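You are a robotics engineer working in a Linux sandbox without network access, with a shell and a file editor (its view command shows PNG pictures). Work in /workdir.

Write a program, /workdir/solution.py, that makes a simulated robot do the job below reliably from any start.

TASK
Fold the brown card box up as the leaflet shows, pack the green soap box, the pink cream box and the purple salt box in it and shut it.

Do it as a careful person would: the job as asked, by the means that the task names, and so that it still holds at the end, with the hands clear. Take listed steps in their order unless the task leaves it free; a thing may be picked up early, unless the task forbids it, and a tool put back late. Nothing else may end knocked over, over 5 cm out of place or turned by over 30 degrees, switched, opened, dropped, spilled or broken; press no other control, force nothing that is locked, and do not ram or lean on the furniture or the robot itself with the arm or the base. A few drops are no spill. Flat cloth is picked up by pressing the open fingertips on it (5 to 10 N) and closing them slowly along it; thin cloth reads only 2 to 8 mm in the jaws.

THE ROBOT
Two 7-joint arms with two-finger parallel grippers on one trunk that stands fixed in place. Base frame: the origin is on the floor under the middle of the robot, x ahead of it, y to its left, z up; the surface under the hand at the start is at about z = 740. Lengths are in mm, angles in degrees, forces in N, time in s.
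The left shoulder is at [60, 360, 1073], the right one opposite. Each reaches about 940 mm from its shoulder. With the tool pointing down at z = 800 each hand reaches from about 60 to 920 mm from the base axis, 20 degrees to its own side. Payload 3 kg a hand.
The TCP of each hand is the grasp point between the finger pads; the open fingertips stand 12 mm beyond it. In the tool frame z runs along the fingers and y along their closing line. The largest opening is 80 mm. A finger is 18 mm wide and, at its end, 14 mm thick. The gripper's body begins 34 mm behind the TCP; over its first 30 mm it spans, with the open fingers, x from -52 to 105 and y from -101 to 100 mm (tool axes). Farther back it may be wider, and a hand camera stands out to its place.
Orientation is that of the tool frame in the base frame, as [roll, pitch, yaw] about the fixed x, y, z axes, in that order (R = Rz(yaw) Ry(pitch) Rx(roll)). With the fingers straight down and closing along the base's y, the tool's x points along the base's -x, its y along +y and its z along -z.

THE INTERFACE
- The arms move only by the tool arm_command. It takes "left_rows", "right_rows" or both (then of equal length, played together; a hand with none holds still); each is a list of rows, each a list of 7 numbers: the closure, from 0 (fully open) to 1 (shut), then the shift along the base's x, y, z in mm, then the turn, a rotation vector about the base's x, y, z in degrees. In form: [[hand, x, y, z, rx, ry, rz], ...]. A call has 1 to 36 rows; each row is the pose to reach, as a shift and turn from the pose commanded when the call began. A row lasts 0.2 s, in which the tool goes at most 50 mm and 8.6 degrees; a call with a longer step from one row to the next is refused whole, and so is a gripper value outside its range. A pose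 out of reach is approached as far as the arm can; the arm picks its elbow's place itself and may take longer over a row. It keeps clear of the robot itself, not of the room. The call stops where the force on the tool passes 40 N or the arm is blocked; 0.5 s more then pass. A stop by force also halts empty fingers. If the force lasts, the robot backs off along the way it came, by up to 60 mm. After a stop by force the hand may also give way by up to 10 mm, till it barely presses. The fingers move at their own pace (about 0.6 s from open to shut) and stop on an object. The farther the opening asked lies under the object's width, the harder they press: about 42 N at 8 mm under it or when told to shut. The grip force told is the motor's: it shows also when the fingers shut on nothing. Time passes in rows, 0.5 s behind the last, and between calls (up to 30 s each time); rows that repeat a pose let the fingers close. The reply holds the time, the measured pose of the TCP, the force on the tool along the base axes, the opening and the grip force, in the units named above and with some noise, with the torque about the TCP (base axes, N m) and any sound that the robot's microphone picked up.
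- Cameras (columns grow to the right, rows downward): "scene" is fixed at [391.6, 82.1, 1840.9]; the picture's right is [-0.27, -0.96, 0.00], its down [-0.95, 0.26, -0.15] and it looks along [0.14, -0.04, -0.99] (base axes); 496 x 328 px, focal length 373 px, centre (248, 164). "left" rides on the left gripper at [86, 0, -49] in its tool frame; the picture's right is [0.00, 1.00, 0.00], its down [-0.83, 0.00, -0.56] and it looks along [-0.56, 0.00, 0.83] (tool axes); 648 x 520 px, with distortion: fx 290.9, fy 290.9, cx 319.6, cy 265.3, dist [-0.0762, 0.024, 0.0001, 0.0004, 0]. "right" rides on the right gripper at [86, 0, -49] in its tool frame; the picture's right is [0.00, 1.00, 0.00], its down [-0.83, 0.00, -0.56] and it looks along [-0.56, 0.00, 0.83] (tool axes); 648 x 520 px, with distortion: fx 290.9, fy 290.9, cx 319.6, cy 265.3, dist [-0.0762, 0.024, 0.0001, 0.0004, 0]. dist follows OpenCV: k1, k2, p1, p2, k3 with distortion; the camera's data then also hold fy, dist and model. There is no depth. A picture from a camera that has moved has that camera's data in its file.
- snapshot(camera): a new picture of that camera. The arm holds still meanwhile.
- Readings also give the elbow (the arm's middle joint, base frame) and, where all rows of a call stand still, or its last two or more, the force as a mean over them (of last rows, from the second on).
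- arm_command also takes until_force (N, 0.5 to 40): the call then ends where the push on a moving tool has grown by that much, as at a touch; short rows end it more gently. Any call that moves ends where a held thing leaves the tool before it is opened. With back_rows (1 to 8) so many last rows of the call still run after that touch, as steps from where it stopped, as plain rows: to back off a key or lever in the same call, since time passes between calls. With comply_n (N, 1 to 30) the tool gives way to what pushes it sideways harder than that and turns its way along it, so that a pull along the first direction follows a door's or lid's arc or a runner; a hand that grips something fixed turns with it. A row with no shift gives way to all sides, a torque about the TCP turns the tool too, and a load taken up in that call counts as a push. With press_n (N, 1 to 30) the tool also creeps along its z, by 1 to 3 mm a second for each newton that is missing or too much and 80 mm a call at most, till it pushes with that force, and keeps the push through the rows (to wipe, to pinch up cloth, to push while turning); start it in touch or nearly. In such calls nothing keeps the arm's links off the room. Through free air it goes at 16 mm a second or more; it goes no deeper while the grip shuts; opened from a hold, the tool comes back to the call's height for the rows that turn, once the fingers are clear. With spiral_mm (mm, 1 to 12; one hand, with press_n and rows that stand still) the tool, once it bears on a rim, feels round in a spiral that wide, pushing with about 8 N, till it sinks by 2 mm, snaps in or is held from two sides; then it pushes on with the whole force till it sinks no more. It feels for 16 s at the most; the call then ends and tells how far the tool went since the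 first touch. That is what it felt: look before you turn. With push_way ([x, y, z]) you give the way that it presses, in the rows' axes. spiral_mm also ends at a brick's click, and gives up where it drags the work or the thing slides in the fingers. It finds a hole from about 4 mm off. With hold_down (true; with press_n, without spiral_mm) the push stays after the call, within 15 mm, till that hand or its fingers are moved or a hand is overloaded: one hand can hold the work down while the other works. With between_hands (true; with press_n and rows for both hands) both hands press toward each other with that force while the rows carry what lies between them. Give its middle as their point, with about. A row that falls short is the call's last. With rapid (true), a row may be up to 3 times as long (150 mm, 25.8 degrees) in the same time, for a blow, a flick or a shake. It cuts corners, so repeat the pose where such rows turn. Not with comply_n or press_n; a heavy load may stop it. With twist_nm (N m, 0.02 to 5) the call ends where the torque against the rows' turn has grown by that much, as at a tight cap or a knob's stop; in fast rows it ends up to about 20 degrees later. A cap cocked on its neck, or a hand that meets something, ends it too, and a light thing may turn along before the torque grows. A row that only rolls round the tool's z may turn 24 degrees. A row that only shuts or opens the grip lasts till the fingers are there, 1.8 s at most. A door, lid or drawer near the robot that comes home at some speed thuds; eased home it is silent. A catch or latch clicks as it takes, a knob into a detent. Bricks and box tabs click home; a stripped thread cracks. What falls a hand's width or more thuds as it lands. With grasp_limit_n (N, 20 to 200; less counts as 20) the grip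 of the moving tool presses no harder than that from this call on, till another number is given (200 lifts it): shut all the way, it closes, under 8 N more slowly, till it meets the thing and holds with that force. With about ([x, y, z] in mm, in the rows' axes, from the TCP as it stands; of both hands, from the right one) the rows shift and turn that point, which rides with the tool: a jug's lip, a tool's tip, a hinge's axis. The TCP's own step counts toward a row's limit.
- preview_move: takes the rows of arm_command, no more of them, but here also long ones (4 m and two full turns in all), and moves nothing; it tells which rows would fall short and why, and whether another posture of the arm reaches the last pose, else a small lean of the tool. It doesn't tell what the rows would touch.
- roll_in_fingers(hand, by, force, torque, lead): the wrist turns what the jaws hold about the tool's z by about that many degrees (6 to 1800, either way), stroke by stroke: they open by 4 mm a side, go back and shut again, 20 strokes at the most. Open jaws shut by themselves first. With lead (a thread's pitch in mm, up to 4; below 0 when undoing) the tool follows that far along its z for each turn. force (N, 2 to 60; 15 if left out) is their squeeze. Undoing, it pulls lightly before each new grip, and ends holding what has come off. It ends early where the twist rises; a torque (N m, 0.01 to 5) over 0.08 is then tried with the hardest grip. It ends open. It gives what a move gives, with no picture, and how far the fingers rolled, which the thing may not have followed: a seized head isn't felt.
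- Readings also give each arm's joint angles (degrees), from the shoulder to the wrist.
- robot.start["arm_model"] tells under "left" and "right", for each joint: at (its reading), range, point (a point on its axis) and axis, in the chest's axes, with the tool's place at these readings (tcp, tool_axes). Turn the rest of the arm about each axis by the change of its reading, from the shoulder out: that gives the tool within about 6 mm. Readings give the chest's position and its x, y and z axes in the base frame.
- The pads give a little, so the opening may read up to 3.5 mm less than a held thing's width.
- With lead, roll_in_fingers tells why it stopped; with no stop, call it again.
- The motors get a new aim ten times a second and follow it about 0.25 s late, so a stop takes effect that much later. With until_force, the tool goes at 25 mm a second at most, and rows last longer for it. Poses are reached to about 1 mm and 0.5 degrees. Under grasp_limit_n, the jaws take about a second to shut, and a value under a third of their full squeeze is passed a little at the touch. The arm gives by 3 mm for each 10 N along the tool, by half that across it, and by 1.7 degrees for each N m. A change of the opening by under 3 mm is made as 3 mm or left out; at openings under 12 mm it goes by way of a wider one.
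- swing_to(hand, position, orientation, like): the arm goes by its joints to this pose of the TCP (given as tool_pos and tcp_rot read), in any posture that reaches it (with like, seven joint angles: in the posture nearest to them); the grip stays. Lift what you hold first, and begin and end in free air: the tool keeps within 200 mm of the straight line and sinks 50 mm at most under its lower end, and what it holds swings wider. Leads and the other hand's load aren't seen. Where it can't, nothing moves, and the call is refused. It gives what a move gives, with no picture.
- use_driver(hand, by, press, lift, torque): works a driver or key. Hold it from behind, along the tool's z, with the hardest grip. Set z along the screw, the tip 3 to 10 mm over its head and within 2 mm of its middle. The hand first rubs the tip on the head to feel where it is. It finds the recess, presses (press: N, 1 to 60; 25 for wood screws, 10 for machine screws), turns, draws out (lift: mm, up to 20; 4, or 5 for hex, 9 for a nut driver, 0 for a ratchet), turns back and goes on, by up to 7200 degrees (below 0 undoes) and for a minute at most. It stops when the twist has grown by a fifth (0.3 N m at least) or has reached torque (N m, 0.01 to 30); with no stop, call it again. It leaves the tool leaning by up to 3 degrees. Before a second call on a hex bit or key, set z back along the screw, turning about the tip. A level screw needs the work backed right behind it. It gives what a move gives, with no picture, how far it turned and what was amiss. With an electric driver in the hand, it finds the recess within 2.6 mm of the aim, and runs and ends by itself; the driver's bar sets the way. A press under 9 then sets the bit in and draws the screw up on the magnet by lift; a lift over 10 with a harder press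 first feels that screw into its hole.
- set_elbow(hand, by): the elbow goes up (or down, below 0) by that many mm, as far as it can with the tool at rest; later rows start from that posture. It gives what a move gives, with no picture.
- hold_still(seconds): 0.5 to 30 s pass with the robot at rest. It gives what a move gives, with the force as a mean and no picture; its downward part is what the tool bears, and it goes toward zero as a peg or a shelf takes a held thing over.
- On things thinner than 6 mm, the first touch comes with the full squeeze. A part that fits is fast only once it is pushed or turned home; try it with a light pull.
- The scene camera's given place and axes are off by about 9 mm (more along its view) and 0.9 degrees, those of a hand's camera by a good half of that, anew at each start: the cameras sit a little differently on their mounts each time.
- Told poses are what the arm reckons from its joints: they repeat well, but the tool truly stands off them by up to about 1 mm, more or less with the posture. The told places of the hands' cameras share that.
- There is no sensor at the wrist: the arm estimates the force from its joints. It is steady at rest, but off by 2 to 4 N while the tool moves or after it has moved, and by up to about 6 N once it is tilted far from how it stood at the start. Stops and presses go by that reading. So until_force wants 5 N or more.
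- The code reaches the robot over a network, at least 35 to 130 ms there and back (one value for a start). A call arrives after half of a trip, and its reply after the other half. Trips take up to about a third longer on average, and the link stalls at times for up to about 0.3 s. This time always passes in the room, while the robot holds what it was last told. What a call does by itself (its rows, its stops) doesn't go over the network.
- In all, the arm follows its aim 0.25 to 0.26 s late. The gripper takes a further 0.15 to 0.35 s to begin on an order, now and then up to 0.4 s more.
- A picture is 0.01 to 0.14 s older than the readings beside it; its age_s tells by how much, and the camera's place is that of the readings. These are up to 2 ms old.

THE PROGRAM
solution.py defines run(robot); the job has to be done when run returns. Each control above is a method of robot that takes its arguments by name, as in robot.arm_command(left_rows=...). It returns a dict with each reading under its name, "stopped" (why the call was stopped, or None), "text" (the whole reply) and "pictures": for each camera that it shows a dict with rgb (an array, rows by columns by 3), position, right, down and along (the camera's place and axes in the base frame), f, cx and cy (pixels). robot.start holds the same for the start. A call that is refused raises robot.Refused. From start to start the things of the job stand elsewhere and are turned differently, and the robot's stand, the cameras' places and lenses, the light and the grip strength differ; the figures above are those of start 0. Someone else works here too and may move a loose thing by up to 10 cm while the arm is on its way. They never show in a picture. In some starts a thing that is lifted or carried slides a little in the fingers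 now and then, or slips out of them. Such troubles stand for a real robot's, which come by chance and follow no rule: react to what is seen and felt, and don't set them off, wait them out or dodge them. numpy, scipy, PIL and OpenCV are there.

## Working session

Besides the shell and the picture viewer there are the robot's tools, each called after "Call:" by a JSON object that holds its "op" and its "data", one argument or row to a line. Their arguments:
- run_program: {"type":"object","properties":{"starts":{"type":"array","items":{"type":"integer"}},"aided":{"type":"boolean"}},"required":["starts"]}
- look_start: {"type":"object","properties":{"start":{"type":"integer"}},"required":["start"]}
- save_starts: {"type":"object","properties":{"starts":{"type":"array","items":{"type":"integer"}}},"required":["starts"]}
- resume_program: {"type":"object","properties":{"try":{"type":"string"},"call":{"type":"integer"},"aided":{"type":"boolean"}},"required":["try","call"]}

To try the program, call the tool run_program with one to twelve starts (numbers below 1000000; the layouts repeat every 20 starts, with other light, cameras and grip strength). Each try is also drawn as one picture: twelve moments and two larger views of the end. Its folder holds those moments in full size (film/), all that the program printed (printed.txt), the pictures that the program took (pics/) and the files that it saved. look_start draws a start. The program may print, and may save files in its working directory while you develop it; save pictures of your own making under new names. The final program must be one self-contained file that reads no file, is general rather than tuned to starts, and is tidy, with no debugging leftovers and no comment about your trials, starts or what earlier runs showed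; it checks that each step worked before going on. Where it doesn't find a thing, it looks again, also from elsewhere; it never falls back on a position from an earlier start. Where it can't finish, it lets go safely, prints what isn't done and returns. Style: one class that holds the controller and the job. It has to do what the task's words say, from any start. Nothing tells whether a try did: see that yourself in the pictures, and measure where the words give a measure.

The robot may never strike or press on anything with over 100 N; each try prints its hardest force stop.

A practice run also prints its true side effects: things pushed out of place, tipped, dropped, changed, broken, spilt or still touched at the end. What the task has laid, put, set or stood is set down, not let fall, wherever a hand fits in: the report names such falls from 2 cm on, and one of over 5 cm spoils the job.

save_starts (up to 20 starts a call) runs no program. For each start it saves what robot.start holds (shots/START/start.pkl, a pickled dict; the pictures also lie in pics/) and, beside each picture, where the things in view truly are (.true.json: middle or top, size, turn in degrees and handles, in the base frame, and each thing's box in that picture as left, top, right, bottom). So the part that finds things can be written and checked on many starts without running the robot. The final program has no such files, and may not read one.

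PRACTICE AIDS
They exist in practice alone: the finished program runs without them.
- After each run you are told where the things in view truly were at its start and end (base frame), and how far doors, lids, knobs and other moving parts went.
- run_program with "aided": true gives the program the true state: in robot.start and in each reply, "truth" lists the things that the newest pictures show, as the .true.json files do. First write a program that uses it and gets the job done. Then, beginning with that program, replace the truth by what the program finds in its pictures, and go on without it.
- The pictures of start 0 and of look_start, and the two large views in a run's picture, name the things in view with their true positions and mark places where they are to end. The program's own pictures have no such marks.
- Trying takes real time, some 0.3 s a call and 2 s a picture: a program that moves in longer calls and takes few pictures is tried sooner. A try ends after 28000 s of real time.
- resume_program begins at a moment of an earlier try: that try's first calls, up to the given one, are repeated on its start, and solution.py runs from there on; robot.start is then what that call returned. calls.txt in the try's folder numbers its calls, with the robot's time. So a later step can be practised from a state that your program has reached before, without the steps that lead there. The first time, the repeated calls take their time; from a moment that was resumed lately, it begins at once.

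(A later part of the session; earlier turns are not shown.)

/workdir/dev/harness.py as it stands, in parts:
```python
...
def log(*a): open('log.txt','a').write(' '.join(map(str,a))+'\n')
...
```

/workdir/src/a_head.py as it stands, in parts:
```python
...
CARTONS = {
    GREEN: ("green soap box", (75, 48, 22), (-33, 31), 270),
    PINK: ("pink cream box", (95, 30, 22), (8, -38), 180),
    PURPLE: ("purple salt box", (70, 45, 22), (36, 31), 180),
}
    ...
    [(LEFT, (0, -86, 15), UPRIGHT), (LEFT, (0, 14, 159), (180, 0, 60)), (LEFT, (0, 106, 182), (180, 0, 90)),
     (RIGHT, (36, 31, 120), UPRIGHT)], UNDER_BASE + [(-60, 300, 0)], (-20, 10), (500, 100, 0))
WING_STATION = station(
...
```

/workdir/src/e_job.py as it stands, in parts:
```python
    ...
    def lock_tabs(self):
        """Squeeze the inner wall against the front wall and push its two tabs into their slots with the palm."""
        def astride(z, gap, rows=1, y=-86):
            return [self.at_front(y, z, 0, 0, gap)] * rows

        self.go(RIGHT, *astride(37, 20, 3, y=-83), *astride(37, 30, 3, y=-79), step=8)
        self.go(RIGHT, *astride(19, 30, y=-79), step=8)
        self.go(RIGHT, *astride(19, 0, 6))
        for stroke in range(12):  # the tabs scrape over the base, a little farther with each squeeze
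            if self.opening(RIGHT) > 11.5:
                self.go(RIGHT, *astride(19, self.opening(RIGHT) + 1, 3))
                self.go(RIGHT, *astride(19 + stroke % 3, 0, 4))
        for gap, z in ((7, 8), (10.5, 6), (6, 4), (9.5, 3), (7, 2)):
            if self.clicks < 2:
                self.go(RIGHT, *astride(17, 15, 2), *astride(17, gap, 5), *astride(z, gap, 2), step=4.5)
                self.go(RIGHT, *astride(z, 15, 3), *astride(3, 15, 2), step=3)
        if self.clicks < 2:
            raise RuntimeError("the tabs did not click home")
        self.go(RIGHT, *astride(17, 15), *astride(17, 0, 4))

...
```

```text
truly, at the end (base frame, mm): brown card box wall top middle [537.0, -234.0, 800.0], turned to 85.8 degrees (shut 90.0, open 0.0); brown card box front wall middle [537.0, -237.0, 771.0], turned to 89.5 degrees (shut 90.0, open 0.0); brown card box inner wall middle [536.0, -230.0, 771.0], turned to 93.5 degrees (shut 90.0, open 0.0); brown card box left side middle [441.0, -155.0, 771.0], turned to 89.7 degrees (shut 90.0, open 0.0); brown card box left lid wing middle [449.0, -150.0, 774.0], turned to 99.3 degrees (shut 90.0, open 0.0); brown card box lid middle [526.0, -139.0, 796.0], turned to 94.2 degrees (shut 90.0, open 0.0); brown card box right side middle [613.0, -136.0, 771.0], turned to 89.9 degrees (shut 90.0, open 0.0)
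truly, parts that move: brown card box right back ear turns from 90 (shut) to 0 (open) degrees: 0 at the start, -65.9 to 159.4 on the way, 89.5 at the end; brown card box back wall turns from 90 (shut) to 0 (open) degrees: -0 at the start, -0.1 to 88.8 on the way, 88 at the end; brown card box right side turns from 90 (shut) to 0 (open) degrees: -0 at the start, -0 to 157.4 on the way, 89.9 at the end; brown card box right lid wing turns from 90 (shut) to 0 (open) degrees: 0 at the start, 0 to 167.8 on the way, 99.3 at the end; brown card box lid turns from 90 (shut) to 0 (open) degrees: 0 at the start, -2.5 to 94.2 on the way, 94.2 at the end; brown card box left back ear turns from 90 (shut) to 0 (open) degrees: 0 at the start, -68.4 to 159.5 on the way, 89.5 at the end; brown card box left lid wing turns from 90 (shut) to 0 (open) degrees: 0 at the start, 0 to 167.5 on the way, 99.3 at the end; brown card box left side turns from 90 (shut) to 0 (open) degrees: 0 at the start, 0 to 158 on the way, 89.7 at the end
Trouble trying to raise the first side: a move was cut short (stopped in row 10 (left hand): the force on the tool passed its limit at 40 N (the readings are from after the stop); the commanded pose is now the measured one).
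The box is folded, packed and shut.

start 118: the program ran to its end; ended at 689 s after 421 calls; force stops 0; side effects: none; picture: runs/066_start118/film.png
truly, at the start (base frame, mm): brown card box middle [457.0, 196.0, 741.0], turned -26.0 degrees; green soap box middle [531.0, -219.0, 751.0], turned -66.0 degrees; brown card box inside top [458.0, 197.0, 743.0], turned -26.0 degrees; pink cream box middle [386.0, -238.0, 751.0], turned 144.0 degrees; purple salt box middle [345.0, -100.0, 751.0], turned -6.0 degrees; brown card box right back ear middle [613.0, 250.0, 741.0], turned to 0.0 degrees (shut 90.0, open 0.0); leaflet middle [824.0, 152.0, 873.0], turned -81.0 degrees; brown card box right side middle [561.0, 145.0, 741.0], turned to -0.0 degrees (shut 90.0, open 0.0); brown card box right lid wing middle [658.0, 365.0, 741.0], turned to 0.0 degrees (shut 90.0, open 0.0); brown card box back wall middle [511.0, 304.0, 741.0], turned to -0.0 degrees (shut 90.0, open 0.0); brown card box lid middle [562.0, 408.0, 741.0], turned to 0.0 degrees (shut 90.0, open 0.0); brown card box right front ear middle [509.0, 39.0, 741.0], turned to -0.0 degrees (shut 90.0, open 0.0); brown card box left back ear middle [406.0, 353.0, 741.0], turned to 0.0 degrees (shut 90.0, open 0.0); brown card box front wall middle [404.0, 88.0, 741.0], turned to -0.0 degrees (shut 90.0, open 0.0); brown card box left side middle [354.0, 247.0, 741.0], turned to -0.0 degrees (shut 90.0, open 0.0); brown card box left lid wing middle [470.0, 457.0, 741.0], turned to 0.0 degrees (shut 90.0, open 0.0)
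truly, at the end (base frame, mm): brown card box wall top middle [501.0, -232.0, 800.0], turned to 86.0 degrees (shut 90.0, open 0.0); brown card box front wall middle [502.0, -235.0, 771.0], turned to 89.5 degrees (shut 90.0, open 0.0); brown card box inner wall middle [501.0, -228.0, 771.0], turned to 93.3 degrees (shut 90.0, open 0.0); brown card box left side middle [405.0, -155.0, 771.0], turned to 89.7 degrees (shut 90.0, open 0.0); brown card box left lid wing middle [413.0, -149.0, 774.0], turned to 99.4 degrees (shut 90.0, open 0.0); brown card box lid middle [490.0, -137.0, 797.0], turned to 93.9 degrees (shut 90.0, open 0.0); brown card box right side middle [577.0, -134.0, 771.0], turned to 89.6 degrees (shut 90.0, open 0.0)
truly, parts that move: brown card box right back ear turns from 90 (shut) to 0 (open) degrees: 0 at the start, -66 to 157.6 on the way, 89.5 at the end; brown card box right side turns from 90 (shut) to 0 (open) degrees: -0 at the start, -0 to 157.9 on the way, 89.6 at the end; brown card box right lid wing turns from 90 (shut) to 0 (open) degrees: 0 at the start, 0 to 166.6 on the way, 98.7 at the end; brown card box back wall turns from 90 (shut) to 0 (open) degrees: -0 at the start, -0.1 to 88 on the way, 88 at the end; brown card box lid turns from 90 (shut) to 0 (open) degrees: 0 at the start, -2.5 to 93.9 on the way, 93.9 at the end; brown card box right front ear turns from 90 (shut) to 0 (open) degrees: -0 at the start, -68 to 151.4 on the way, 89.6 at the end; brown card box left back ear turns from 90 (shut) to 0 (open) degrees: 0 at the start, -64.6 to 157.9 on the way, 89.5 at the end; brown card box front wall turns from 90 (shut) to 0 (open) degrees: -0 at the start, -0 to 90.6 on the way, 89.5 at the end
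Trouble trying to roll the front wall in and lock it: the tabs did not click home.
Trouble trying to fold the near wing: the crease stands at only 10 degrees.
The box is folded, packed and shut.

start 119: the program ran to its end; ended at 538 s after 340 calls; force stops 0; side effects: none; picture: runs/066_start119/film.png
truly, at the start (base frame, mm): brown card box middle [453.0, 136.0, 741.0], turned -2.0 degrees; green soap box middle [510.0, -344.0, 751.0], turned 150.0 degrees; brown card box inside top [453.0, 138.0, 743.0], turned -2.0 degrees; pink cream box middle [416.0, -308.0, 751.0], turned 109.0 degrees; purple salt box middle [530.0, -172.0, 751.0], turned -20.0 degrees; brown card box right side middle [568.0, 131.0, 741.0], turned to -0.0 degrees (shut 90.0, open 0.0); brown card box right front ear middle [563.0, 14.0, 741.0], turned to -0.0 degrees (shut 90.0, open 0.0); leaflet middle [791.0, 249.0, 873.0], turned -110.0 degrees; brown card box right back ear middle [573.0, 249.0, 741.0], turned to 0.0 degrees (shut 90.0, open 0.0); brown card box front wall middle [447.0, 15.0, 741.0], turned to -0.0 degrees (shut 90.0, open 0.0); brown card box wall top middle [446.0, -17.0, 741.0], turned to -0.0 degrees (shut 90.0, open 0.0); brown card box back wall middle [458.0, 257.0, 741.0], turned to -0.0 degrees (shut 90.0, open 0.0); brown card box inner wall middle [445.0, -49.0, 741.0], turned to -0.0 degrees (shut 90.0, open 0.0); brown card box left side middle [337.0, 141.0, 741.0], turned to -0.0 degrees (shut 90.0, open 0.0); brown card box right lid wing middle [567.0, 371.0, 741.0], turned to 0.0 degrees (shut 90.0, open 0.0); brown card box left front ear middle [332.0, 23.0, 741.0], turned to -0.0 degrees (shut 90.0, open 0.0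)
truly, at the end (base frame, mm): brown card box wall top middle [454.0, -219.0, 800.0], turned to 86.5 degrees (shut 90.0, open 0.0); brown card box front wall middle [454.0, -222.0, 771.0], turned to 89.5 degrees (shut 90.0, open 0.0); brown card box inner wall middle [453.0, -215.0, 771.0], turned to 92.8 degrees (shut 90.0, open 0.0); brown card box left side middle [359.0, -140.0, 771.0], turned to 90.0 degrees (shut 90.0, open 0.0); brown card box lid middle [444.0, -124.0, 796.0], turned to 94.2 degrees (shut 90.0, open 0.0); brown card box left lid wing middle [366.0, -134.0, 773.0], turned to 98.7 degrees (shut 90.0, open 0.0); brown card box right side middle [531.0, -122.0, 771.0], turned to 90.1 degrees (shut 90.0, open 0.0); leaflet middle [791.0, 249.0, 873.0], turned -110.0 degrees
truly, parts that move: brown card box right side turns from 90 (shut) to 0 (open) degrees: -0 at the start, -0 to 158 on the way, 90.1 at the end; brown card box right front ear turns from 90 (shut) to 0 (open) degrees: -0 at the start, -68.2 to 150.8 on the way, 89.6 at the end; brown card box right back ear turns from 90 (shut) to 0 (open) degrees: 0 at the start, -66.5 to 159.5 on the way, 89.5 at the end; brown card box front wall turns from 90 (shut) to 0 (open) degrees: -0 at the start, -0 to 90.6 on the way, 89.5 at the end; brown card box wall top turns from 90 (shut) to 0 (open) degrees: -0 at the start, -0 to 90.3 on the way, 86.5 at the end; brown card box back wall turns from 90 (shut) to 0 (open) degrees: -0 at the start, -0.4 to 90.4 on the way, 88 at the end; brown card box inner wall turns from 90 (shut) to 0 (open) degrees: -0 at the start, -1.3 to 109.6 on the way, 92.8 at the end; brown card box left side turns from 90 (shut) to 0 (open) degrees: -0 at the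 start, -0 to 157.3 on the way, 90 at the end
The box is folded, packed and shut.

start 113: the program ran to its end; ended at 549 s after 353 calls; force stops 0; side effects: none; picture: runs/066_start113/film.png
truly, at the start (base frame, mm): brown card box middle [590.0, 206.0, 741.0], turned -12.0 degrees; green soap box middle [599.0, -218.0, 751.0], turned 44.0 degrees; brown card box inside top [590.0, 208.0, 743.0], turned -12.0 degrees; pink cream box middle [712.0, -271.0, 751.0], turned -9.0 degrees; purple salt box middle [811.0, -100.0, 751.0], turned 46.0 degrees; brown card box back wall middle [615.0, 325.0, 741.0], turned to -0.0 degrees (shut 90.0, open 0.0); brown card box left back ear middle [502.0, 346.0, 741.0], turned to 0.0 degrees (shut 90.0, open 0.0); brown card box left side middle [477.0, 231.0, 741.0], turned to -0.0 degrees (shut 90.0, open 0.0); brown card box right back ear middle [728.0, 297.0, 741.0], turned to 0.0 degrees (shut 90.0, open 0.0); brown card box lid middle [639.0, 438.0, 741.0], turned to 0.0 degrees (shut 90.0, open 0.0); brown card box right side middle [703.0, 182.0, 741.0], turned to -0.0 degrees (shut 90.0, open 0.0); brown card box left lid wing middle [537.0, 463.0, 741.0], turned to 0.0 degrees (shut 90.0, open 0.0); brown card box right lid wing middle [743.0, 419.0, 741.0], turned to 0.0 degrees (shut 90.0, open 0.0); brown card box front wall middle [565.0, 88.0, 741.0], turned to -0.0 degrees (shut 90.0, open 0.0); brown card box left front ear middle [453.0, 115.0, 741.0], turned to -0.0 degrees (shut 90.0, open 0.0); brown card box wall top middle [558.0, 57.0, 741.0], turned to -0.0 degrees (shut 90.0, open 0.0)
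truly, at the end (base frame, mm): brown card box wall top middle [554.0, -233.0, 800.0], turned to 86.6 degrees (shut 90.0, open 0.0); brown card box front wall middle [554.0, -236.0, 771.0], turned to 89.5 degrees (shut 90.0, open 0.0); brown card box inner wall middle [554.0, -229.0, 771.0], turned to 92.7 degrees (shut 90.0, open 0.0); brown card box left side middle [465.0, -147.0, 771.0], turned to 90.0 degrees (shut 90.0, open 0.0); brown card box left lid wing middle [473.0, -142.0, 774.0], turned to 98.9 degrees (shut 90.0, open 0.0); brown card box lid middle [551.0, -137.0, 797.0], turned to 93.9 degrees (shut 90.0, open 0.0)
truly, parts that move: brown card box back wall turns from 90 (shut) to 0 (open) degrees: -0 at the start, -0.1 to 90 on the way, 88 at the end; brown card box left back ear turns from 90 (shut) to 0 (open) degrees: 0 at the start, -67.6 to 159.2 on the way, 89.5 at the end; brown card box left side turns from 90 (shut) to 0 (open) degrees: -0 at the start, -0 to 157.8 on the way, 90 at the end; brown card box right back ear turns from 90 (shut) to 0 (open) degrees: 0 at the start, -65.8 to 160.2 on the way, 89.5 at the end; brown card box lid turns from 90 (shut) to 0 (open) degrees: 0 at the start, -2.5 to 93.9 on the way, 93.9 at the end; brown card box right side turns from 90 (shut) to 0 (open) degrees: -0 at the start, -0 to 157.3 on the way, 90.2 at the end; brown card box left lid wing turns from 90 (shut) to 0 (open) degrees: 0 at the start, 0 to 167.1 on the way, 98.9 at the end; brown card box right lid wing turns from 90 (shut) to 0 (open) degrees: 0 at the start, 0 to 166.7 on the way, 98.8 at the end
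pink cream box: a move was cut short (stopped in row 6 (right hand): the held thing left the tool; the commanded pose is now the measured one)
The box is folded, packed and shut.

start 103: the program ran to its end; ended at 549 s after 331 calls; force stops 0; side effects: none; picture: runs/066_start103/film.png
truly, at the start (base frame, mm): brown card box middle [651.0, 56.0, 741.0], turned 19.0 degrees; green soap box middle [451.0, -79.0, 751.0], turned 140.0 degrees; brown card box inside top [651.0, 58.0, 743.0], turned 19.0 degrees; pink cream box middle [504.0, -362.0, 751.0], turned -73.0 degrees; purple salt box middle [690.0, -346.0, 751.0], turned -32.0 degrees; brown card box right side middle [761.0, 94.0, 741.0], turned to -0.0 degrees (shut 90.0, open 0.0); brown card box back wall middle [612.0, 171.0, 741.0], turned to -0.0 degrees (shut 90.0, open 0.0); brown card box right back ear middle [723.0, 205.0, 741.0], turned to 0.0 degrees (shut 90.0, open 0.0); brown card box left side middle [542.0, 19.0, 741.0], turned to 0.0 degrees (shut 90.0, open 0.0); brown card box front wall middle [690.0, -58.0, 741.0], turned to -0.0 degrees (shut 90.0, open 0.0); leaflet middle [942.0, 76.0, 873.0], turned -80.0 degrees; brown card box left back ear middle [504.0, 130.0, 741.0], turned to 0.0 degrees (shut 90.0, open 0.0); brown card box right front ear middle [799.0, -18.0, 741.0], turned to -0.0 degrees (shut 90.0, open 0.0); brown card box lid middle [575.0, 280.0, 741.0], turned to 0.0 degrees (shut 90.0, open 0.0); brown card box wall top middle [701.0, -89.0, 741.0], turned to -0.0 degrees (shut 90.0, open 0.0); brown card box right lid wing middle [673.0, 317.0, 741.0], turned to 0.0 degrees (shut 90.0, open 0.0)
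truly, at the end (base frame, mm): brown card box middle [552.0, -149.0, 741.0], turned 1.0 degrees; brown card box wall top middle [554.0, -238.0, 800.0], turned to 86.9 degrees (shut 90.0, open 0.0); brown card box front wall middle [554.0, -241.0, 771.0], turned to 89.5 degrees (shut 90.0, open 0.0); brown card box inner wall middle [554.0, -234.0, 771.0], turned to 92.4 degrees (shut 90.0, open 0.0); brown card box lid flap middle [554.0, -229.0, 770.0], turned to 86.0 degrees (shut 90.0, open 0.0); brown card box left side middle [466.0, -151.0, 771.0], turned to 89.8 degrees (shut 90.0, open 0.0); brown card box lid middle [552.0, -142.0, 797.0], turned to 93.9 degrees (shut 90.0, open 0.0)
truly, parts that move: brown card box right side turns from 90 (shut) to 0 (open) degrees: -0 at the start, -0 to 157.6 on the way, 90.1 at the end; brown card box back wall turns from 90 (shut) to 0 (open) degrees: -0 at the start, -0.3 to 90.4 on the way, 88 at the end; brown card box right back ear turns from 90 (shut) to 0 (open) degrees: 0 at the start, -66.8 to 160.9 on the way, 89.5 at the end; brown card box left side turns from 90 (shut) to 0 (open) degrees: 0 at the start, 0 to 157.2 on the way, 89.8 at the end; brown card box front wall turns from 90 (shut) to 0 (open) degrees: -0 at the start, -0 to 90.5 on the way, 89.5 at the end; brown card box left back ear turns from 90 (shut) to 0 (open) degrees: 0 at the start, -65.7 to 157.9 on the way, 89.5 at the end; brown card box right front ear turns from 90 (shut) to 0 (open) degrees: -0 at the start, -67 to 150.8 on the way, 89.6 at the end; brown card box lid turns from 90 (shut) to 0 (open) degrees: 0 at the start, -2.6 to 93.9 on the way, 93.9 at the end
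The box is folded, packed and shut.

start 117: the program ran to its end; ended at 629 s after 382 calls; force stops 0; side effects: none; picture: runs/066_start117/film.png
truly, at the start (base frame, mm): brown card box middle [439.0, 46.0, 741.0], turned 21.0 degrees; green soap box middle [494.0, -261.0, 751.0], turned 26.0 degrees; brown card box inside top [439.0, 47.0, 743.0], turned 21.0 degrees; pink cream box middle [412.0, -391.0, 751.0], turned -136.0 degrees; purple salt box middle [605.0, -242.0, 751.0], turned -135.0 degrees; brown card box right side middle [547.0, 87.0, 741.0], turned to -0.0 degrees (shut 90.0, open 0.0); brown card box right back ear middle [505.0, 197.0, 741.0], turned to 0.0 degrees (shut 90.0, open 0.0); brown card box right front ear middle [589.0, -23.0, 741.0], turned to -0.0 degrees (shut 90.0, open 0.0); brown card box back wall middle [396.0, 158.0, 741.0], turned to -0.0 degrees (shut 90.0, open 0.0); brown card box front wall middle [483.0, -67.0, 741.0], turned to -0.0 degrees (shut 90.0, open 0.0); brown card box wall top middle [494.0, -97.0, 741.0], turned to -0.0 degrees (shut 90.0, open 0.0); leaflet middle [830.0, 179.0, 873.0], turned -96.0 degrees; brown card box right lid wing middle [451.0, 307.0, 741.0], turned to 0.0 degrees (shut 90.0, open 0.0); brown card box inner wall middle [506.0, -127.0, 741.0], turned to -0.0 degrees (shut 90.0, open 0.0); brown card box left side middle [331.0, 4.0, 741.0], turned to 0.0 degrees (shut 90.0, open 0.0); brown card box lid middle [354.0, 266.0, 741.0], turned to -0.0 degrees (shut 90.0, open 0.0)
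truly, at the end (base frame, mm): brown card box wall top middle [512.0, -235.0, 800.0], turned to 86.2 degrees (shut 90.0, open 0.0); brown card box front wall middle [512.0, -238.0, 771.0], turned to 89.5 degrees (shut 90.0, open 0.0); brown card box inner wall middle [512.0, -231.0, 771.0], turned to 93.0 degrees (shut 90.0, open 0.0); brown card box left side middle [416.0, -156.0, 771.0], turned to 90.1 degrees (shut 90.0, open 0.0); brown card box left lid wing middle [424.0, -151.0, 774.0], turned to 99.2 degrees (shut 90.0, open 0.0); brown card box lid middle [501.0, -140.0, 796.0], turned to 94.2 degrees (shut 90.0, open 0.0); brown card box right side middle [588.0, -137.0, 771.0], turned to 89.9 degrees (shut 90.0, open 0.0)
truly, parts that move: brown card box right side turns from 90 (shut) to 0 (open) degrees: -0 at the start, -0 to 158 on the way, 89.9 at the end; brown card box right back ear turns from 90 (shut) to 0 (open) degrees: 0 at the start, -68 to 159.7 on the way, 89.4 at the end; brown card box right front ear turns from 90 (shut) to 0 (open) degrees: -0 at the start, -68.5 to 151.1 on the way, 89.6 at the end; brown card box back wall turns from 90 (shut) to 0 (open) degrees: -0 at the start, -0.3 to 90.5 on the way, 88 at the end; brown card box front wall turns from 90 (shut) to 0 (open) degrees: -0 at the start, -0 to 90.5 on the way, 89.5 at the end; brown card box wall top turns from 90 (shut) to 0 (open) degrees: -0 at the start, -0 to 96.3 on the way, 86.2 at the end; brown card box right lid wing turns from 90 (shut) to 0 (open) degrees: 0 at the start, 0 to 167.1 on the way, 99 at the end; brown card box inner wall turns from 90 (shut) to 0 (open) degrees: -0 at the start, -1.6 to 109.3 on the way, 93 at the end
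Trouble trying to shut the lid: the lid has sprung open.
The box is folded, packed and shut.
```

```bash
cd /workdir; sed -n '/--- shut/,$p' runs/066_start117/log.txt | sed -E 's/(green|pink|purple)@[^ ]+//g' | cut -c1-170 | sed -n '8,36p'; echo; for f in runs/066*/log.txt; do sed -n '/--- shut/,$p' $f | python -c "
import sys,re
cur={};o=''
for l in sys.stdin:
    if 'LOCATE' in l:
        if 'lid' in l: o+=' ['+' '.join(re.findall(r'\d+/\d+',l))+']'
        continue
    for a,v in re.findall(r' (\w+)=(-?\d+)',l): cur[a]=v
    if ' lower:' in l: o+=' %s,%s,%s'%(cur.get('back'),cur.get('lid'),cur.get('flap'))
print('$f'[14:17],o)"; done
```

```text
   LOCATE moved 2.0 500.6,-138.4,5.7 err -1.2,0.7,-0.3 back -0/0 0.2s
333 [529] swing_lid:1107 R 0.7,322.5,32.9 F1,1,-1 g79.9 
334 [537] swing_lid:1110 R 0.1,21.3,230.8 F1,2,-0 g79.9 brown@502,-144,741,6,0    flap=92 lid=12 back=77 
335 [541] swing_lid:1110 R -0.0,-126.1,107.6 F-1,-0,0 g79.9  flap=81 lid=61 
336 [543] swing_lid:1112 L -0.3,239.7,169.7 F1,-0,1 g79.9 brown@501,-142,741,6,0 flap=77 lid=63 
337 [543] locate:479 snap left
   LOCATE moved 5.2 501.9,-143.5,6.0 err 0.7,-1.3,-0.2 back 85/77 lid 64/63 0.3s
338 [547] swing_lid:1115 L 0.3,81.4,72.3 F2,-0,1 g79.9  back=84 flap=74 lid=64 
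339 [548] swing_lid:1116 L 0.8,64.5,71.9 F2,1,2 g79.9 brown@502,-146,741,6,0    back=86 lid=62 flap=83 
340 [549] lower:1135 L 0.3,62.2,68.9 F1,2,1 g79.9 R 0.5,-130.3,86.5 F-2,-0,2 g79.9 lid=69 flap=81 
341 [551] lower:1135 L 0.6,61.0,67.2 F0,3,1 g79.9 R 0.5,-121.6,75.5 F0,-3,1 g79.6 lid=72 flap=101 
342 [553] lower:1135 L 1.1,56.3,62.2 F1,2,4 g79.9 R 0.4,-126.8,47.6 F-1,-1,2 g79.6 back=90 lid=78 flap=108 
343 [554] shut_lid:1163 R 0.1,-151.6,54.3 F-0,3,-2 g79.9 flap=97 
344 [556] shut_lid:1164 R 0.3,-211.4,84.3 F-1,1,-2 g79.9 
345 [558] shut_lid:1165 L 2.8,53.2,66.3 F-4,10,31 g79.7 brown@505,-149,741,7,0    beF=92 beN=92 
346 [564] shut_lid:1166 L 3.3,52.7,65.9 F-3,8,30 g79.9  wF=102 
347 [567] shut_lid:1167 L 0.7,91.0,137.4 F1,-1,0 g79.9 brown@502,-145,741,6,0    lid=81 back=87 beF=89 beN=89 flap=93 
348 [568] is_shut:1147 L 0.9,91.4,169.5 F2,1,1 g79.9 R 0.3,-211.3,169.1 F0,0,-2 g79.9 
349 [571] hover:639 L 0.4,199.6,170.1 F-0,0,-1 g79.9 R 0.6,-199.3,169.3 F1,0,-1 g79.9 
350 [571] locate:479 snap left
351 [571] locate:479 snap right
   LOCATE moved 2.5 503.2,-145.6,6.1 err 0.8,-0.7,-0.3 back 86/87 lid 81/81 0.4s
   TROUBLE the lid has sprung open
352 [573] lift_off:628 L -0.9,202.0,195.1 F1,-1,-1 g79.9 
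353 [574] lift_off:629 L -1.0,202.1,194.8 F1,-1,-1 g79.9 
354 [575] lift_off:628 R -0.8,-197.1,193.9 F-0,2,-3 g79.9 
355 [576] lift_off:629 R -0.7,-197.0,194.2 F-0,2,-3 g79.9 
356 [577] is_shut:1147 L -0.8,202.6,269.8 F1,-1,-1 g79.9 R -0.0,-197.6,269.0 F-0,1,-1 g79.9 
357 [578] hover:639 L 0.5,200.1,269.7 F2,-0,1 g79.9 R 0.7,-199.8,268.8 F-0,2,1 g79.9 

102  [84/76 60/63] 87,67,84 87,71,100 87,82,100 [87/88 107/94]
103  [83/84 58/63] 89,65,84 89,68,103 87,82,99 [87/88 106/94]
104  [86/76 60/62] 88,66,85 86,71,103 89,79,108 [85/88 93/94]
105  [84/74 67/64] 87,68,84 87,70,102 90,79,108 [86/88 90/94]
106  [84/76 62/63] 88,65,86 88,69,101 88,82,101 [86/88 92/94]
111  [83/85 63/63] 89,64,86 89,68,103 87,82,103 [86/88 90/94]
112  [84/84 63/64] 87,68,82 86,72,101 86,82,101 [87/88 89/94]
113  [85/85 63/63] 90,64,84 88,68,104 88,81,104 [86/88 107/94]
115  [84/76 64/64] 86,67,84 86,71,103 89,79,107 [86/88 101/94]
117  [85/77 64/63] 86,69,81 86,72,101 90,78,108 [86/87 81/81] [86/87 81/81] 87,81,93 87,81,93 87,90,90 [87/88 91/94]
118  [84/74 60/64] 86,70,83 86,72,103 86,82,103 [87/88 91/94]
119  [88/74 56/56] 89,65,86 89,68,104 87,82,102 [88/88 106/94]
```

```bash
cd /workdir; sed -n '/--- roll/,/TROUBLE/p' runs/066_start118/log.txt | cut -c1-150 | awk 'NR>9 && (NR<24 || NR>36)'; for f in runs/066*/log.txt; do echo -n "${f:14:3} "; sed -n '/--- roll/,/--- fold the near back/p' $f | grep lock_tabs | grep -oE ' g[0-9.]+|click' | tr -d '\n' | sed -E 's/\.[0-9]//g; s/g//g' | cut -c1-200; echo; done
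```

```text
124 [185] tuck_inner_wall:885 L 1.1,228.4,129.3 F-0,1,-1 g80.1 top=77 inner=11 sN=87 
125 [188] tuck_inner_wall:887 R 0.6,-85.6,33.7 F0,4,9 g17.7 brown@483,164,741,-5,0 top=94 inner=68 feF=90 feN=90 sF=90 sN=90 
126 [190] lock_tabs:897 R 0.0,-79.3,37.0 F1,-1,2 g30.9 top=87 inner=52 
127 [191] lock_tabs:898 R -0.7,-78.7,19.6 F1,-0,2 g30.3 inner=57 top=96 
128 [193] lock_tabs:899 R 0.5,-85.3,20.0 F1,-2,1 g20.4 brown@482,162,742,-5,0 inner=77 top=87 
129 [195] lock_tabs:902 R 0.2,-86.3,18.4 F1,-1,-0 g22.6 brown@482,160,741,-5,0 inner=72 top=91 
130 [196] lock_tabs:903 R 0.5,-85.7,19.3 F1,-1,2 g18.4 brown@483,163,742,-5,0 inner=86 top=81 
131 [198] lock_tabs:902 R 0.0,-86.9,18.2 F0,-1,-0 g21.1 brown@482,161,742,-5,0 inner=80 top=86 
132 [199] lock_tabs:903 R 0.1,-85.8,20.2 F-0,-0,2 g16.3 brown@482,163,742,-5,0 inner=94 top=76 
133 [201] lock_tabs:902 R -0.4,-85.7,18.7 F-0,-0,1 g19.4 inner=86 top=81 
134 [203] lock_tabs:903 R 0.3,-85.7,21.2 F-1,0,2 g15.1 inner=97 top=75 
135 [205] lock_tabs:902 R 0.2,-85.9,18.4 F-0,-0,2 g18.0 inner=90 top=79 
136 [206] lock_tabs:903 R 0.4,-85.8,19.4 F-1,-2,2 g13.8 inner=102 front=90 top=71 
137 [208] lock_tabs:902 R -0.0,-85.5,18.7 F-1,-1,-0 g17.3 inner=93 top=77 
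102  30 30 8 9 15clickclick 9

103  29 30 9 9 15clickclick 9

104  29 29 17 19 9 9clickclick 15 9

105  30 30 8 9 15clickclick 9

106  30 30 20 22 17 20 15 18 10 9clickclick 15 9

111  30 30 9 9clickclick 15 9

112  30 28 8 9 15clickclick 9

113  29 29 18 21 17 19 14 17 9 9clickclick 15 9

115  29 29 9 9 15clickclick 9

117  30 30 19 18 18 20 15 18 14 16 9 10 15 11 14 9clickclick 15 9

118  30 30 20 22 18 21 16 19 15 18 13 17 10 10 15 11 14 10 15 11 15 10 15 29 29 9 10 14 9clickclick 15 9

119  30 31 8 9clickclick 15 9
```

```bash
cd /workdir; cat > tools/cart.py <<'EOF'
"cart.py RUN: cartons' true extents in the box frame when the lid comes down"
import sys,glob,re,numpy as np
S=dict(green=(75,48),pink=(95,30),purple=(70,45))
for f in sorted(glob.glob(f'/workdir/runs/{sys.argv[1]}*/log.txt')):
    cur={}; on=0
    for l in open(f):
        if l.startswith('--- shut'): break
        for n,v in re.findall(r' (\w+)@(\S+)',l): cur[n]=np.array(v.split(','),float)
    b=cur['brown']; o=f.split('/')[-2][-3:]
    for n,(a,w) in S.items():
        c=cur[n]; z=(complex(*c[:2]-b[:2]))*np.exp(-1j*np.radians(b[3])); r=np.exp(1j*np.radians(c[3]-b[3]))
        P=np.array([z+r*complex(i*a/2,j*w/2) for i in(-1,1) for j in(-1,1)])
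        o+=f" {n[:2]} x{P.real.min():.0f}..{P.real.max():.0f} y{P.imag.min():.0f}..{P.imag.max():.0f} z{c[2]:.0f} |"
    print(o)
EOF
python tools/cart.py 066; sed -n '/--- roll/,/TROUBLE/p' runs/066_start118/log.txt | cut -c1-150 | sed -n '24,36p;37,60p' | cut -d' ' -f3-; sed -n '/--- roll/,/--- fold/p' runs/066_start118/log.txt | sed -n '/TROUBLE/,$p' | cut -c1-150 | cut -d' ' -f3- | tail -14
```

```text
102 gr x-58..-9 y-6..70 z754 | pi x-40..55 y-52..-22 z754 | pu x1..71 y12..57 z754 |
103 gr x-56..-8 y-8..67 z754 | pi x-38..57 y-54..-24 z754 | pu x2..73 y6..52 z754 |
104 gr x-55..-7 y-8..67 z754 | pi x-40..55 y-54..-24 z754 | pu x3..73 y8..53 z754 |
105 gr x-57..-9 y-7..68 z754 | pi x-41..54 y-52..-22 z754 | pu x1..71 y10..55 z754 |
106 gr x-55..-7 y-8..67 z754 | pi x-38..57 y-53..-23 z754 | pu x3..73 y9..54 z754 |
111 gr x-55..-7 y-7..68 z754 | pi x-40..55 y-54..-24 z754 | pu x2..72 y8..53 z754 |
112 gr x-56..-8 y-7..68 z754 | pi x-40..55 y-51..-19 z754 | pu x0..71 y10..56 z754 |
113 gr x-58..-9 y-8..68 z754 | pi x-40..55 y-54..-24 z754 | pu x3..73 y6..51 z754 |
115 gr x-59..-9 y-7..69 z754 | pi x-40..55 y-52..-22 z754 | pu x3..73 y11..56 z754 |
117 gr x-55..-7 y-7..68 z754 | pi x-37..58 y-52..-22 z754 | pu x4..74 y10..55 z754 |
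118 gr x-57..-8 y-5..71 z754 | pi x-41..54 y-51..-21 z754 | pu x-1..70 y10..57 z754 |
119 gr x-56..-8 y-7..68 z754 | pi x-38..57 y-52..-22 z754 | pu x2..72 y8..53 z754 |
lock_tabs:903 R 0.3,-86.3,19.8 F-2,-0,0 g10.4 brown@483,166,742,-5,0 inner=108 top=70 
lock_tabs:906 R 0.6,-86.3,16.5 F-5,-8,22 g10.4 
lock_tabs:907 R 0.9,-84.6,16.4 F-7,-10,29 g15.1 
lock_tabs:906 R 0.6,-85.0,16.4 F-5,-7,23 g11.2 
lock_tabs:907 R 0.9,-83.8,16.3 F-5,-8,29 g14.6 
lock_tabs:906 R 0.9,-85.2,16.6 F-4,-9,28 g10.0 
lock_tabs:907 R 0.9,-83.7,16.6 F-4,-6,29 g15.0 
lock_tabs:906 R 1.0,-85.1,16.4 F-6,-9,30 g11.2 
lock_tabs:907 R 1.0,-85.2,16.7 F-0,1,0 g15.1 
lock_tabs:906 R 0.5,-85.3,16.4 F-9,-9,33 g10.0 brown@485,167,741,-5,0 
lock_tabs:907 R 1.0,-83.3,16.4 F-5,-7,30 g15.1 
fold_front:928 R 1.1,-82.8,16.7 F-0,0,0 g80.1 
 TROUBLE the tabs did not click home
 LOCATE moved 0.6 484.4,167.9,-5.2 err -0.7,1.2,-0.2 front 85/90 top 40/69 0.2s
fold_front:920 L 0.3,85.4,4.1 F-3,0,18 g80.1 R -0.4,-144.7,61.1 F-1,0,2 g80.1 
fold_front:921 L 1.3,86.7,4.0 F-3,5,18 g80.1 R -0.2,-77.9,32.3 F1,2,4 g41.5 brown@487,171,741,-5,0 front=83 inner=74 top=56 
tuck_inner_wall:885 L -0.3,229.8,129.9 F-1,-0,-1 g80.1 
tuck_inner_wall:887 R -0.0,-88.2,29.8 F-1,0,2 g12.9 brown@487,168,742,-5,0 inner=101 front=90 top=72 
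lock_tabs:897 R -0.1,-78.7,37.7 F0,-1,1 g29.9 brown@488,173,742,-5,0 inner=80 top=64 front=86 
lock_tabs:898 R -0.3,-78.3,19.7 F-0,1,3 g29.9 inner=86 front=88 top=71 
lock_tabs:899 R 0.5,-86.0,18.7 F1,0,1 g9.2 front=90 inner=110 
lock_tabs:906 R 0.8,-85.8,16.9 F-3,-7,21 g10.9 inner=108 top=70 
lock_tabs:907 R 1.7,-84.1,16.5 F-6,-8,27 g14.6 
lock_tabs:906 R 0.7,-84.9,15.6 F-5,-4,22 g9.4 inner=100 top=81 heard: click, click
lock_tabs:907 R 1.1,-83.3,14.3 F-5,-2,24 g15.3 brown@490,173,741,-5,0 inner=90 top=90 
lock_tabs:910 R -0.2,-85.7,16.5 F1,-1,0 g9.4 
the near back ear (call 174)
```

```bash
cd /workdir; sed -i 's/(75, 48, 22), (-33, 31)/(75, 48, 22), (-38, 31)/; s/(70, 45, 22), (36, 31)/(70, 45, 22), (28, 31)/; s/(RIGHT, (36, 31, 120), UPRIGHT)/(RIGHT, (28, 31, 120), UPRIGHT)/' src/a_head.py; sed -i 's/if self.opening(RIGHT) > 11.5:/if self.opening(RIGHT) > 10:/' src/e_job.py
cat > tools/jumps.py <<'EOF'
import sys,glob,re,numpy as np
for r in sys.argv[1:]:
  for f in sorted(glob.glob(f'/workdir/runs/{r}*/log.txt')):
    cur={}; step=''
    for l in open(f):
        if l.startswith('---'): step=l[4:22]
        for n,v in re.findall(r' (\w+)@(\S+)',l):
            v=np.array(v.split(','),float); fn=l.split()[2].split(':')[0]
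            if n in cur and (d:=np.linalg.norm(v[:2]-cur[n][:2]))>8:
                packed=n in('green','pink','purple') and cur[n][2]>752.5
                if not packed and fn not in('put_in',) and not(n=='brown' and (fn in('slide_to','fold_back_wall') or step.startswith('shut'))): print(f.split('/')[-2],step,fn,n,f'{d:.0f}',l.split()[0])
            cur[n]=v
EOF
python tools/jumps.py 049 051 052 056 066 | head -50
```

```text
049_start25 pack the green soa pack green 55 135
049_start26 fold the near wing fold_up brown 8 202
051_start44 roll the inner wal hover brown 21 100
051_start44 roll the inner wal roll_front brown 12 119
051_start44 roll the inner wal roll_front brown 25 161
051_start51 fold the far front fold_front_ear brown 9 66
051_start53 pack the green soa pack green 61 181
051_start53 pack the green soa pack green 28 182
051_start55 raise the first si lift_off brown 12 26
051_start57 raise the first si lift_off brown 10 25
051_start59 roll the inner wal roll_front brown 12 94
051_start59 lock the tabs (cal lock_tabs brown 11 106
051_start59 lock the tabs (cal lock_tabs brown 19 107
052_start56 raise the first si lift_off brown 11 28
052_start60 lock the tabs (cal lift_off brown 13 127
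052_start60 lock the tabs (cal hover brown 25 129
052_start63 lock the tabs (cal lift_off brown 12 130
052_start63 lock the tabs (cal lift_off brown 8 131
052_start63 lock the tabs (cal hover brown 26 132
052_start64 shut the lid (call shut_lid leaflet 14 344
052_start66 raise the first si lift_off brown 33 30
052_start68 fold the near wing fold_up brown 14 216
052_start75 pack the green soa pack green 52 143
052_start75 pack the green soa pack green 21 144
052_start77 raise the first si lift_off brown 9 28
052_start79 raise the first si fold_up brown 8 27
056_start63 raise the first si lift_off brown 17 32
056_start77 raise the first si lift_off brown 26 29
056_start77 pack the purple sa pack purple 65 214
056_start90 raise the first si peel pink 60 19
056_start90 raise the first si peel pink 31 20
056_start93 roll the front wal tuck_inner_wall brown 21 181
056_start93 roll the front wal tuck_inner_wall brown 9 182
056_start93 roll the front wal fold_front brown 25 183
056_start93 roll the front wal tuck_inner_wall brown 25 203
056_start93 roll the front wal lift_off brown 17 225
056_start93 roll the front wal lift_off brown 11 242
056_start94 pack the pink crea pack pink 53 189
066_start104 shut the lid (call swing_lid leaflet 12 324
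066_start106 pack the pink crea pack pink 60 189
066_start106 pack the pink crea pack pink 39 190
066_start111 pack the pink crea pack pink 59 172
066_start112 fold the near wing fold_up brown 8 217
066_start115 raise the first si lift_off brown 10 31
066_start118 pack the purple sa pack purple 56 241
```

```bash
cd /workdir; grep -n leaflet@ runs/066*/log.txt runs/056_start79/log.txt runs/052_start64/log.txt | sed -E 's/(green|pink|purple|brown)@[^ ]+//g' | awk -F: '{c[$1]++; if(c[$1]>1) print}' | cut -c1-190; grep -h -E 'SURVEY' runs/066_start104/log.txt | cut -c1-110;  grep -h leaflet@ runs/066_start104/log.txt | head -1 | grep -o 'leaflet@[^ ]*'; sed -n '/^321 /,/^325 /p' runs/066_start104/log.txt | cut -c1-170; echo; sed -n '/^186 /,/^196 /p' runs/066_start106/log.txt | cut -c1-170
```

```text
runs/066_start104/log.txt:395:324 [516] swing_lid:1107 R 1.1,319.2,35.3 F1,-0,1 g80.0 leaflet@850,380,873,-90,0 
runs/052_start64/log.txt:422:344 [527] shut_lid:1066 R 0.6,324.4,32.4 F1,1,-1 g80.0 leaflet@851,382,873,-90,0 
   SURVEY 516.3,196.8,-2.5 err 1.9,0.2,-0.3 leaflet [754. 372.   0.] {'left': '2.3,-3.8,-5.3,0.2,0.1,-0.1', 'r
leaflet@844,370,873,-91,0
321 [511] swing_lid:1104 L -179.2,524.6,217.7 F0,1,1 g79.8 
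322 [514] hover:639 R 0.1,249.8,169.6 F-0,-2,2 g80.0 
323 [514] locate:479 snap right
   LOCATE moved 2.2 537.6,-157.7,-4.3 err 0.3,2.4,-0.2 back 0/0 0.2s
324 [516] swing_lid:1107 R 1.1,319.2,35.3 F1,-0,1 g80.0 leaflet@850,380,873,-90,0 
325 [524] swing_lid:1110 R -0.0,22.0,230.3 F1,-0,4 g80.0 brown@536,-163,741,-4,0 green@508,-131,754,-94,0 pink@542,-202,754,-4,0 purple@577,-136,754,-4,0 flap=93 lid=12 b

186 [296] seek:993 snap right
   CARTON 3 482,163,743 local -33.4,30.6,3.0 yaw 70 h22 mis 0.15 err 1.1,1.4 -0.1
--- pack the pink cream box (call 186)
187 [299] seek:986 R 182.6,-275.1,108.8 F-0,1,1 g49.6 
188 [299] seek:993 snap right
   CARTON 4 581,-196,740 local 180.7,-274.2,0.0 yaw 94 h22 mis 0.25 err -0.0,0.3 -0.2
189 [300] pack:1014 R 181.0,-274.9,37.4 F1,1,1 g49.6 pink@522,-188,751,72,0 
190 [302] pack:1015 R 180.7,-274.3,12.1 F-1,0,1 g49.6 pink@483,-183,751,70,0 
191 [304] pack:1017 R 180.8,-274.8,12.0 F-1,1,0 g0.0 
192 [306] pack:1021 R 180.8,-274.8,12.0 F-1,1,1 g41.8 
193 [308] seek:986 R 180.7,-274.7,109.0 F-0,1,0 g49.9 
194 [308] seek:993 snap right
   CARTON 4 482,-181,740 local 82.9,-293.4,0.0 yaw 72 h22 mis 0.37 err -0.5,2.1 1.9
195 [309] seek:986 R 83.0,-293.9,109.7 F1,0,0 g49.9 
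196 [309] seek:993 snap right
```

```bash
cd /workdir; grep -E 'PLAN|^---|leaflet@' runs/066_start104/log.txt | sed -E 's/(green|pink|purple|brown)@[^ ]+//g' | cut -c1-90 | tr '\n' ';' | sed 's/--- //g'; echo; for f in runs/066*/log.txt; do echo -n "${f:14:3}:"; grep PLAN $f | grep -oE 'slack -?[0-9]+' | awk '{printf " %s",$2}'; echo; done; head -c 1500 tools/post.py; ls runs/066_start104/pics | grep png | tr '\n' ' '
```

```text
find the blank (call 0);raise the first side (call 9);bring the blank within reach (call 37);   PLAN [488. 160.   0.] slack 31;   PLAN [488. 160.   0.] slack 31;raise the second side (call 58);fold the far front ear (call 77);fold the near front ear (call 84);lift the front wall (call 91);roll the front wall in and lock it (call 113);fold the near back ear (call 131);   PLAN [500. 120. -20.] slack 28;   PLAN [500. 120. -20.] slack 28;fold the far back ear (call 141);   PLAN None slack 25;fold the back wall (call 149);153 [248] pinch:694 R 73.3,-507.9,216.6 F-0,1,2 g32.2 leaflet@844,370,873,-91,0 ;   PLAN [500. 100.   0.] slack 65;   PLAN [500. 100.   0.] slack 65;pack the green soap box (call 167);pack the pink cream box (call 182);pack the purple salt box (call 197);lay the lid out (call 212);   PLAN [500. -20. -20.] slack 35;   PLAN [500. -20. -20.] slack 35;fold the near wing (call 232);bring the lid within reach (call 252);   PLAN [ 536. -160.   -5.] slack 36;   PLAN [ 536. -160.   -5.] slack 36;fold the far wing (call 275);fold the flap (call 296);shut the lid (call 317);324 [516] swing_lid:1107 R 1.1,319.2,35.3 F1,-0,1 g80.0 leaflet@850,380,873,-90,0 ;
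102: 30 30 63 63 71 94 54 53 30 30
103: 24 24 40 72 37 37 73 73 46 46
104: 31 31 28 28 25 65 65 35 35 36 36
105: 27 27 49 49 51 52 73 73 57 57
106: 32 32 33 33 35 35 78 78 57 57
111: 28 28 21 21 31 31 30 29 28 35 35
112: 24 40 64 51 75 76 55 55
113: 26 26 67 64 29 29 29 29 57 57
115: 32 32 37 56 50 37 36 36 36
117: 32 32 31 31 23 27 31 31 34 34
118: 28 28 32 32 35 35 46 32 32
119: 33 33 32 32 31 31 83 30 30 29 29
"post.py RUN..: extreme joints"
import sys,glob,json,re,numpy as np
for r in sys.argv[1:]:
  for f in sorted(glob.glob(f'/workdir/runs/{r}*/joints.txt')):
    J=[json.loads(l) for l in open(f)]; marks=[(int(m[2]),m[1]) for m in re.finditer(r'--- (.*) \(call (\d+)',open(f.replace('joints','log')).read())]; o=''
    for h in (1,2):
        A=np.array([j[h] for j in J]); 
        for name,c in (('J1',np.abs(A[:,0])>100),('J3',np.abs(A[:,2])>100),('J5',np.abs(A[:,4])>100),('J7',(A[:,6]>112)|(A[:,6]<-200))):
            if c.any():
                st=[[n for k,n in marks if k<J[i][0]][-1].replace('the ','') for i in np.where(c)[0]]
                o+=f" {'LR'[h-1]}{name}={np.abs(A[:,int(name[1])-1]).max():.0f} x{c.sum()} ({st[0][:16]}..{st[-1][:12]})"
    if o: print(f.split('/')[-2],o)
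000_left.png 000_right.png 000_scene.png 002_left.png 003_right.png 006_left.png 007_right.png 009_left.png 010_right.png 013_left.png 014_right.png 020_right.png 045_right.png 053_right.png 064_left.png 065_right.png 071_right.png 095_right.png 104_right.png 112_right.png 125_right.png 137_right.png 164_left.png 170_left.png 173_left.png 179_left.png 186_left.png 200_left.png 202_right.png 208_left.png 214_left.png 216_right.png 218_right.png 225_left.png 230_left.png 232_right.png 234_right.png 241_left.png 246_left.png 248_right.png 251_right.png 261_right.png 262_left.png 270_left.png 291_left.png 298_right.png 307_right.png 308_left.png 316_left.png 338_left.png 360_left.png 367_right.png 372_left.png 386_left.png 387_right.png 389_left.png 390_right.png 
```

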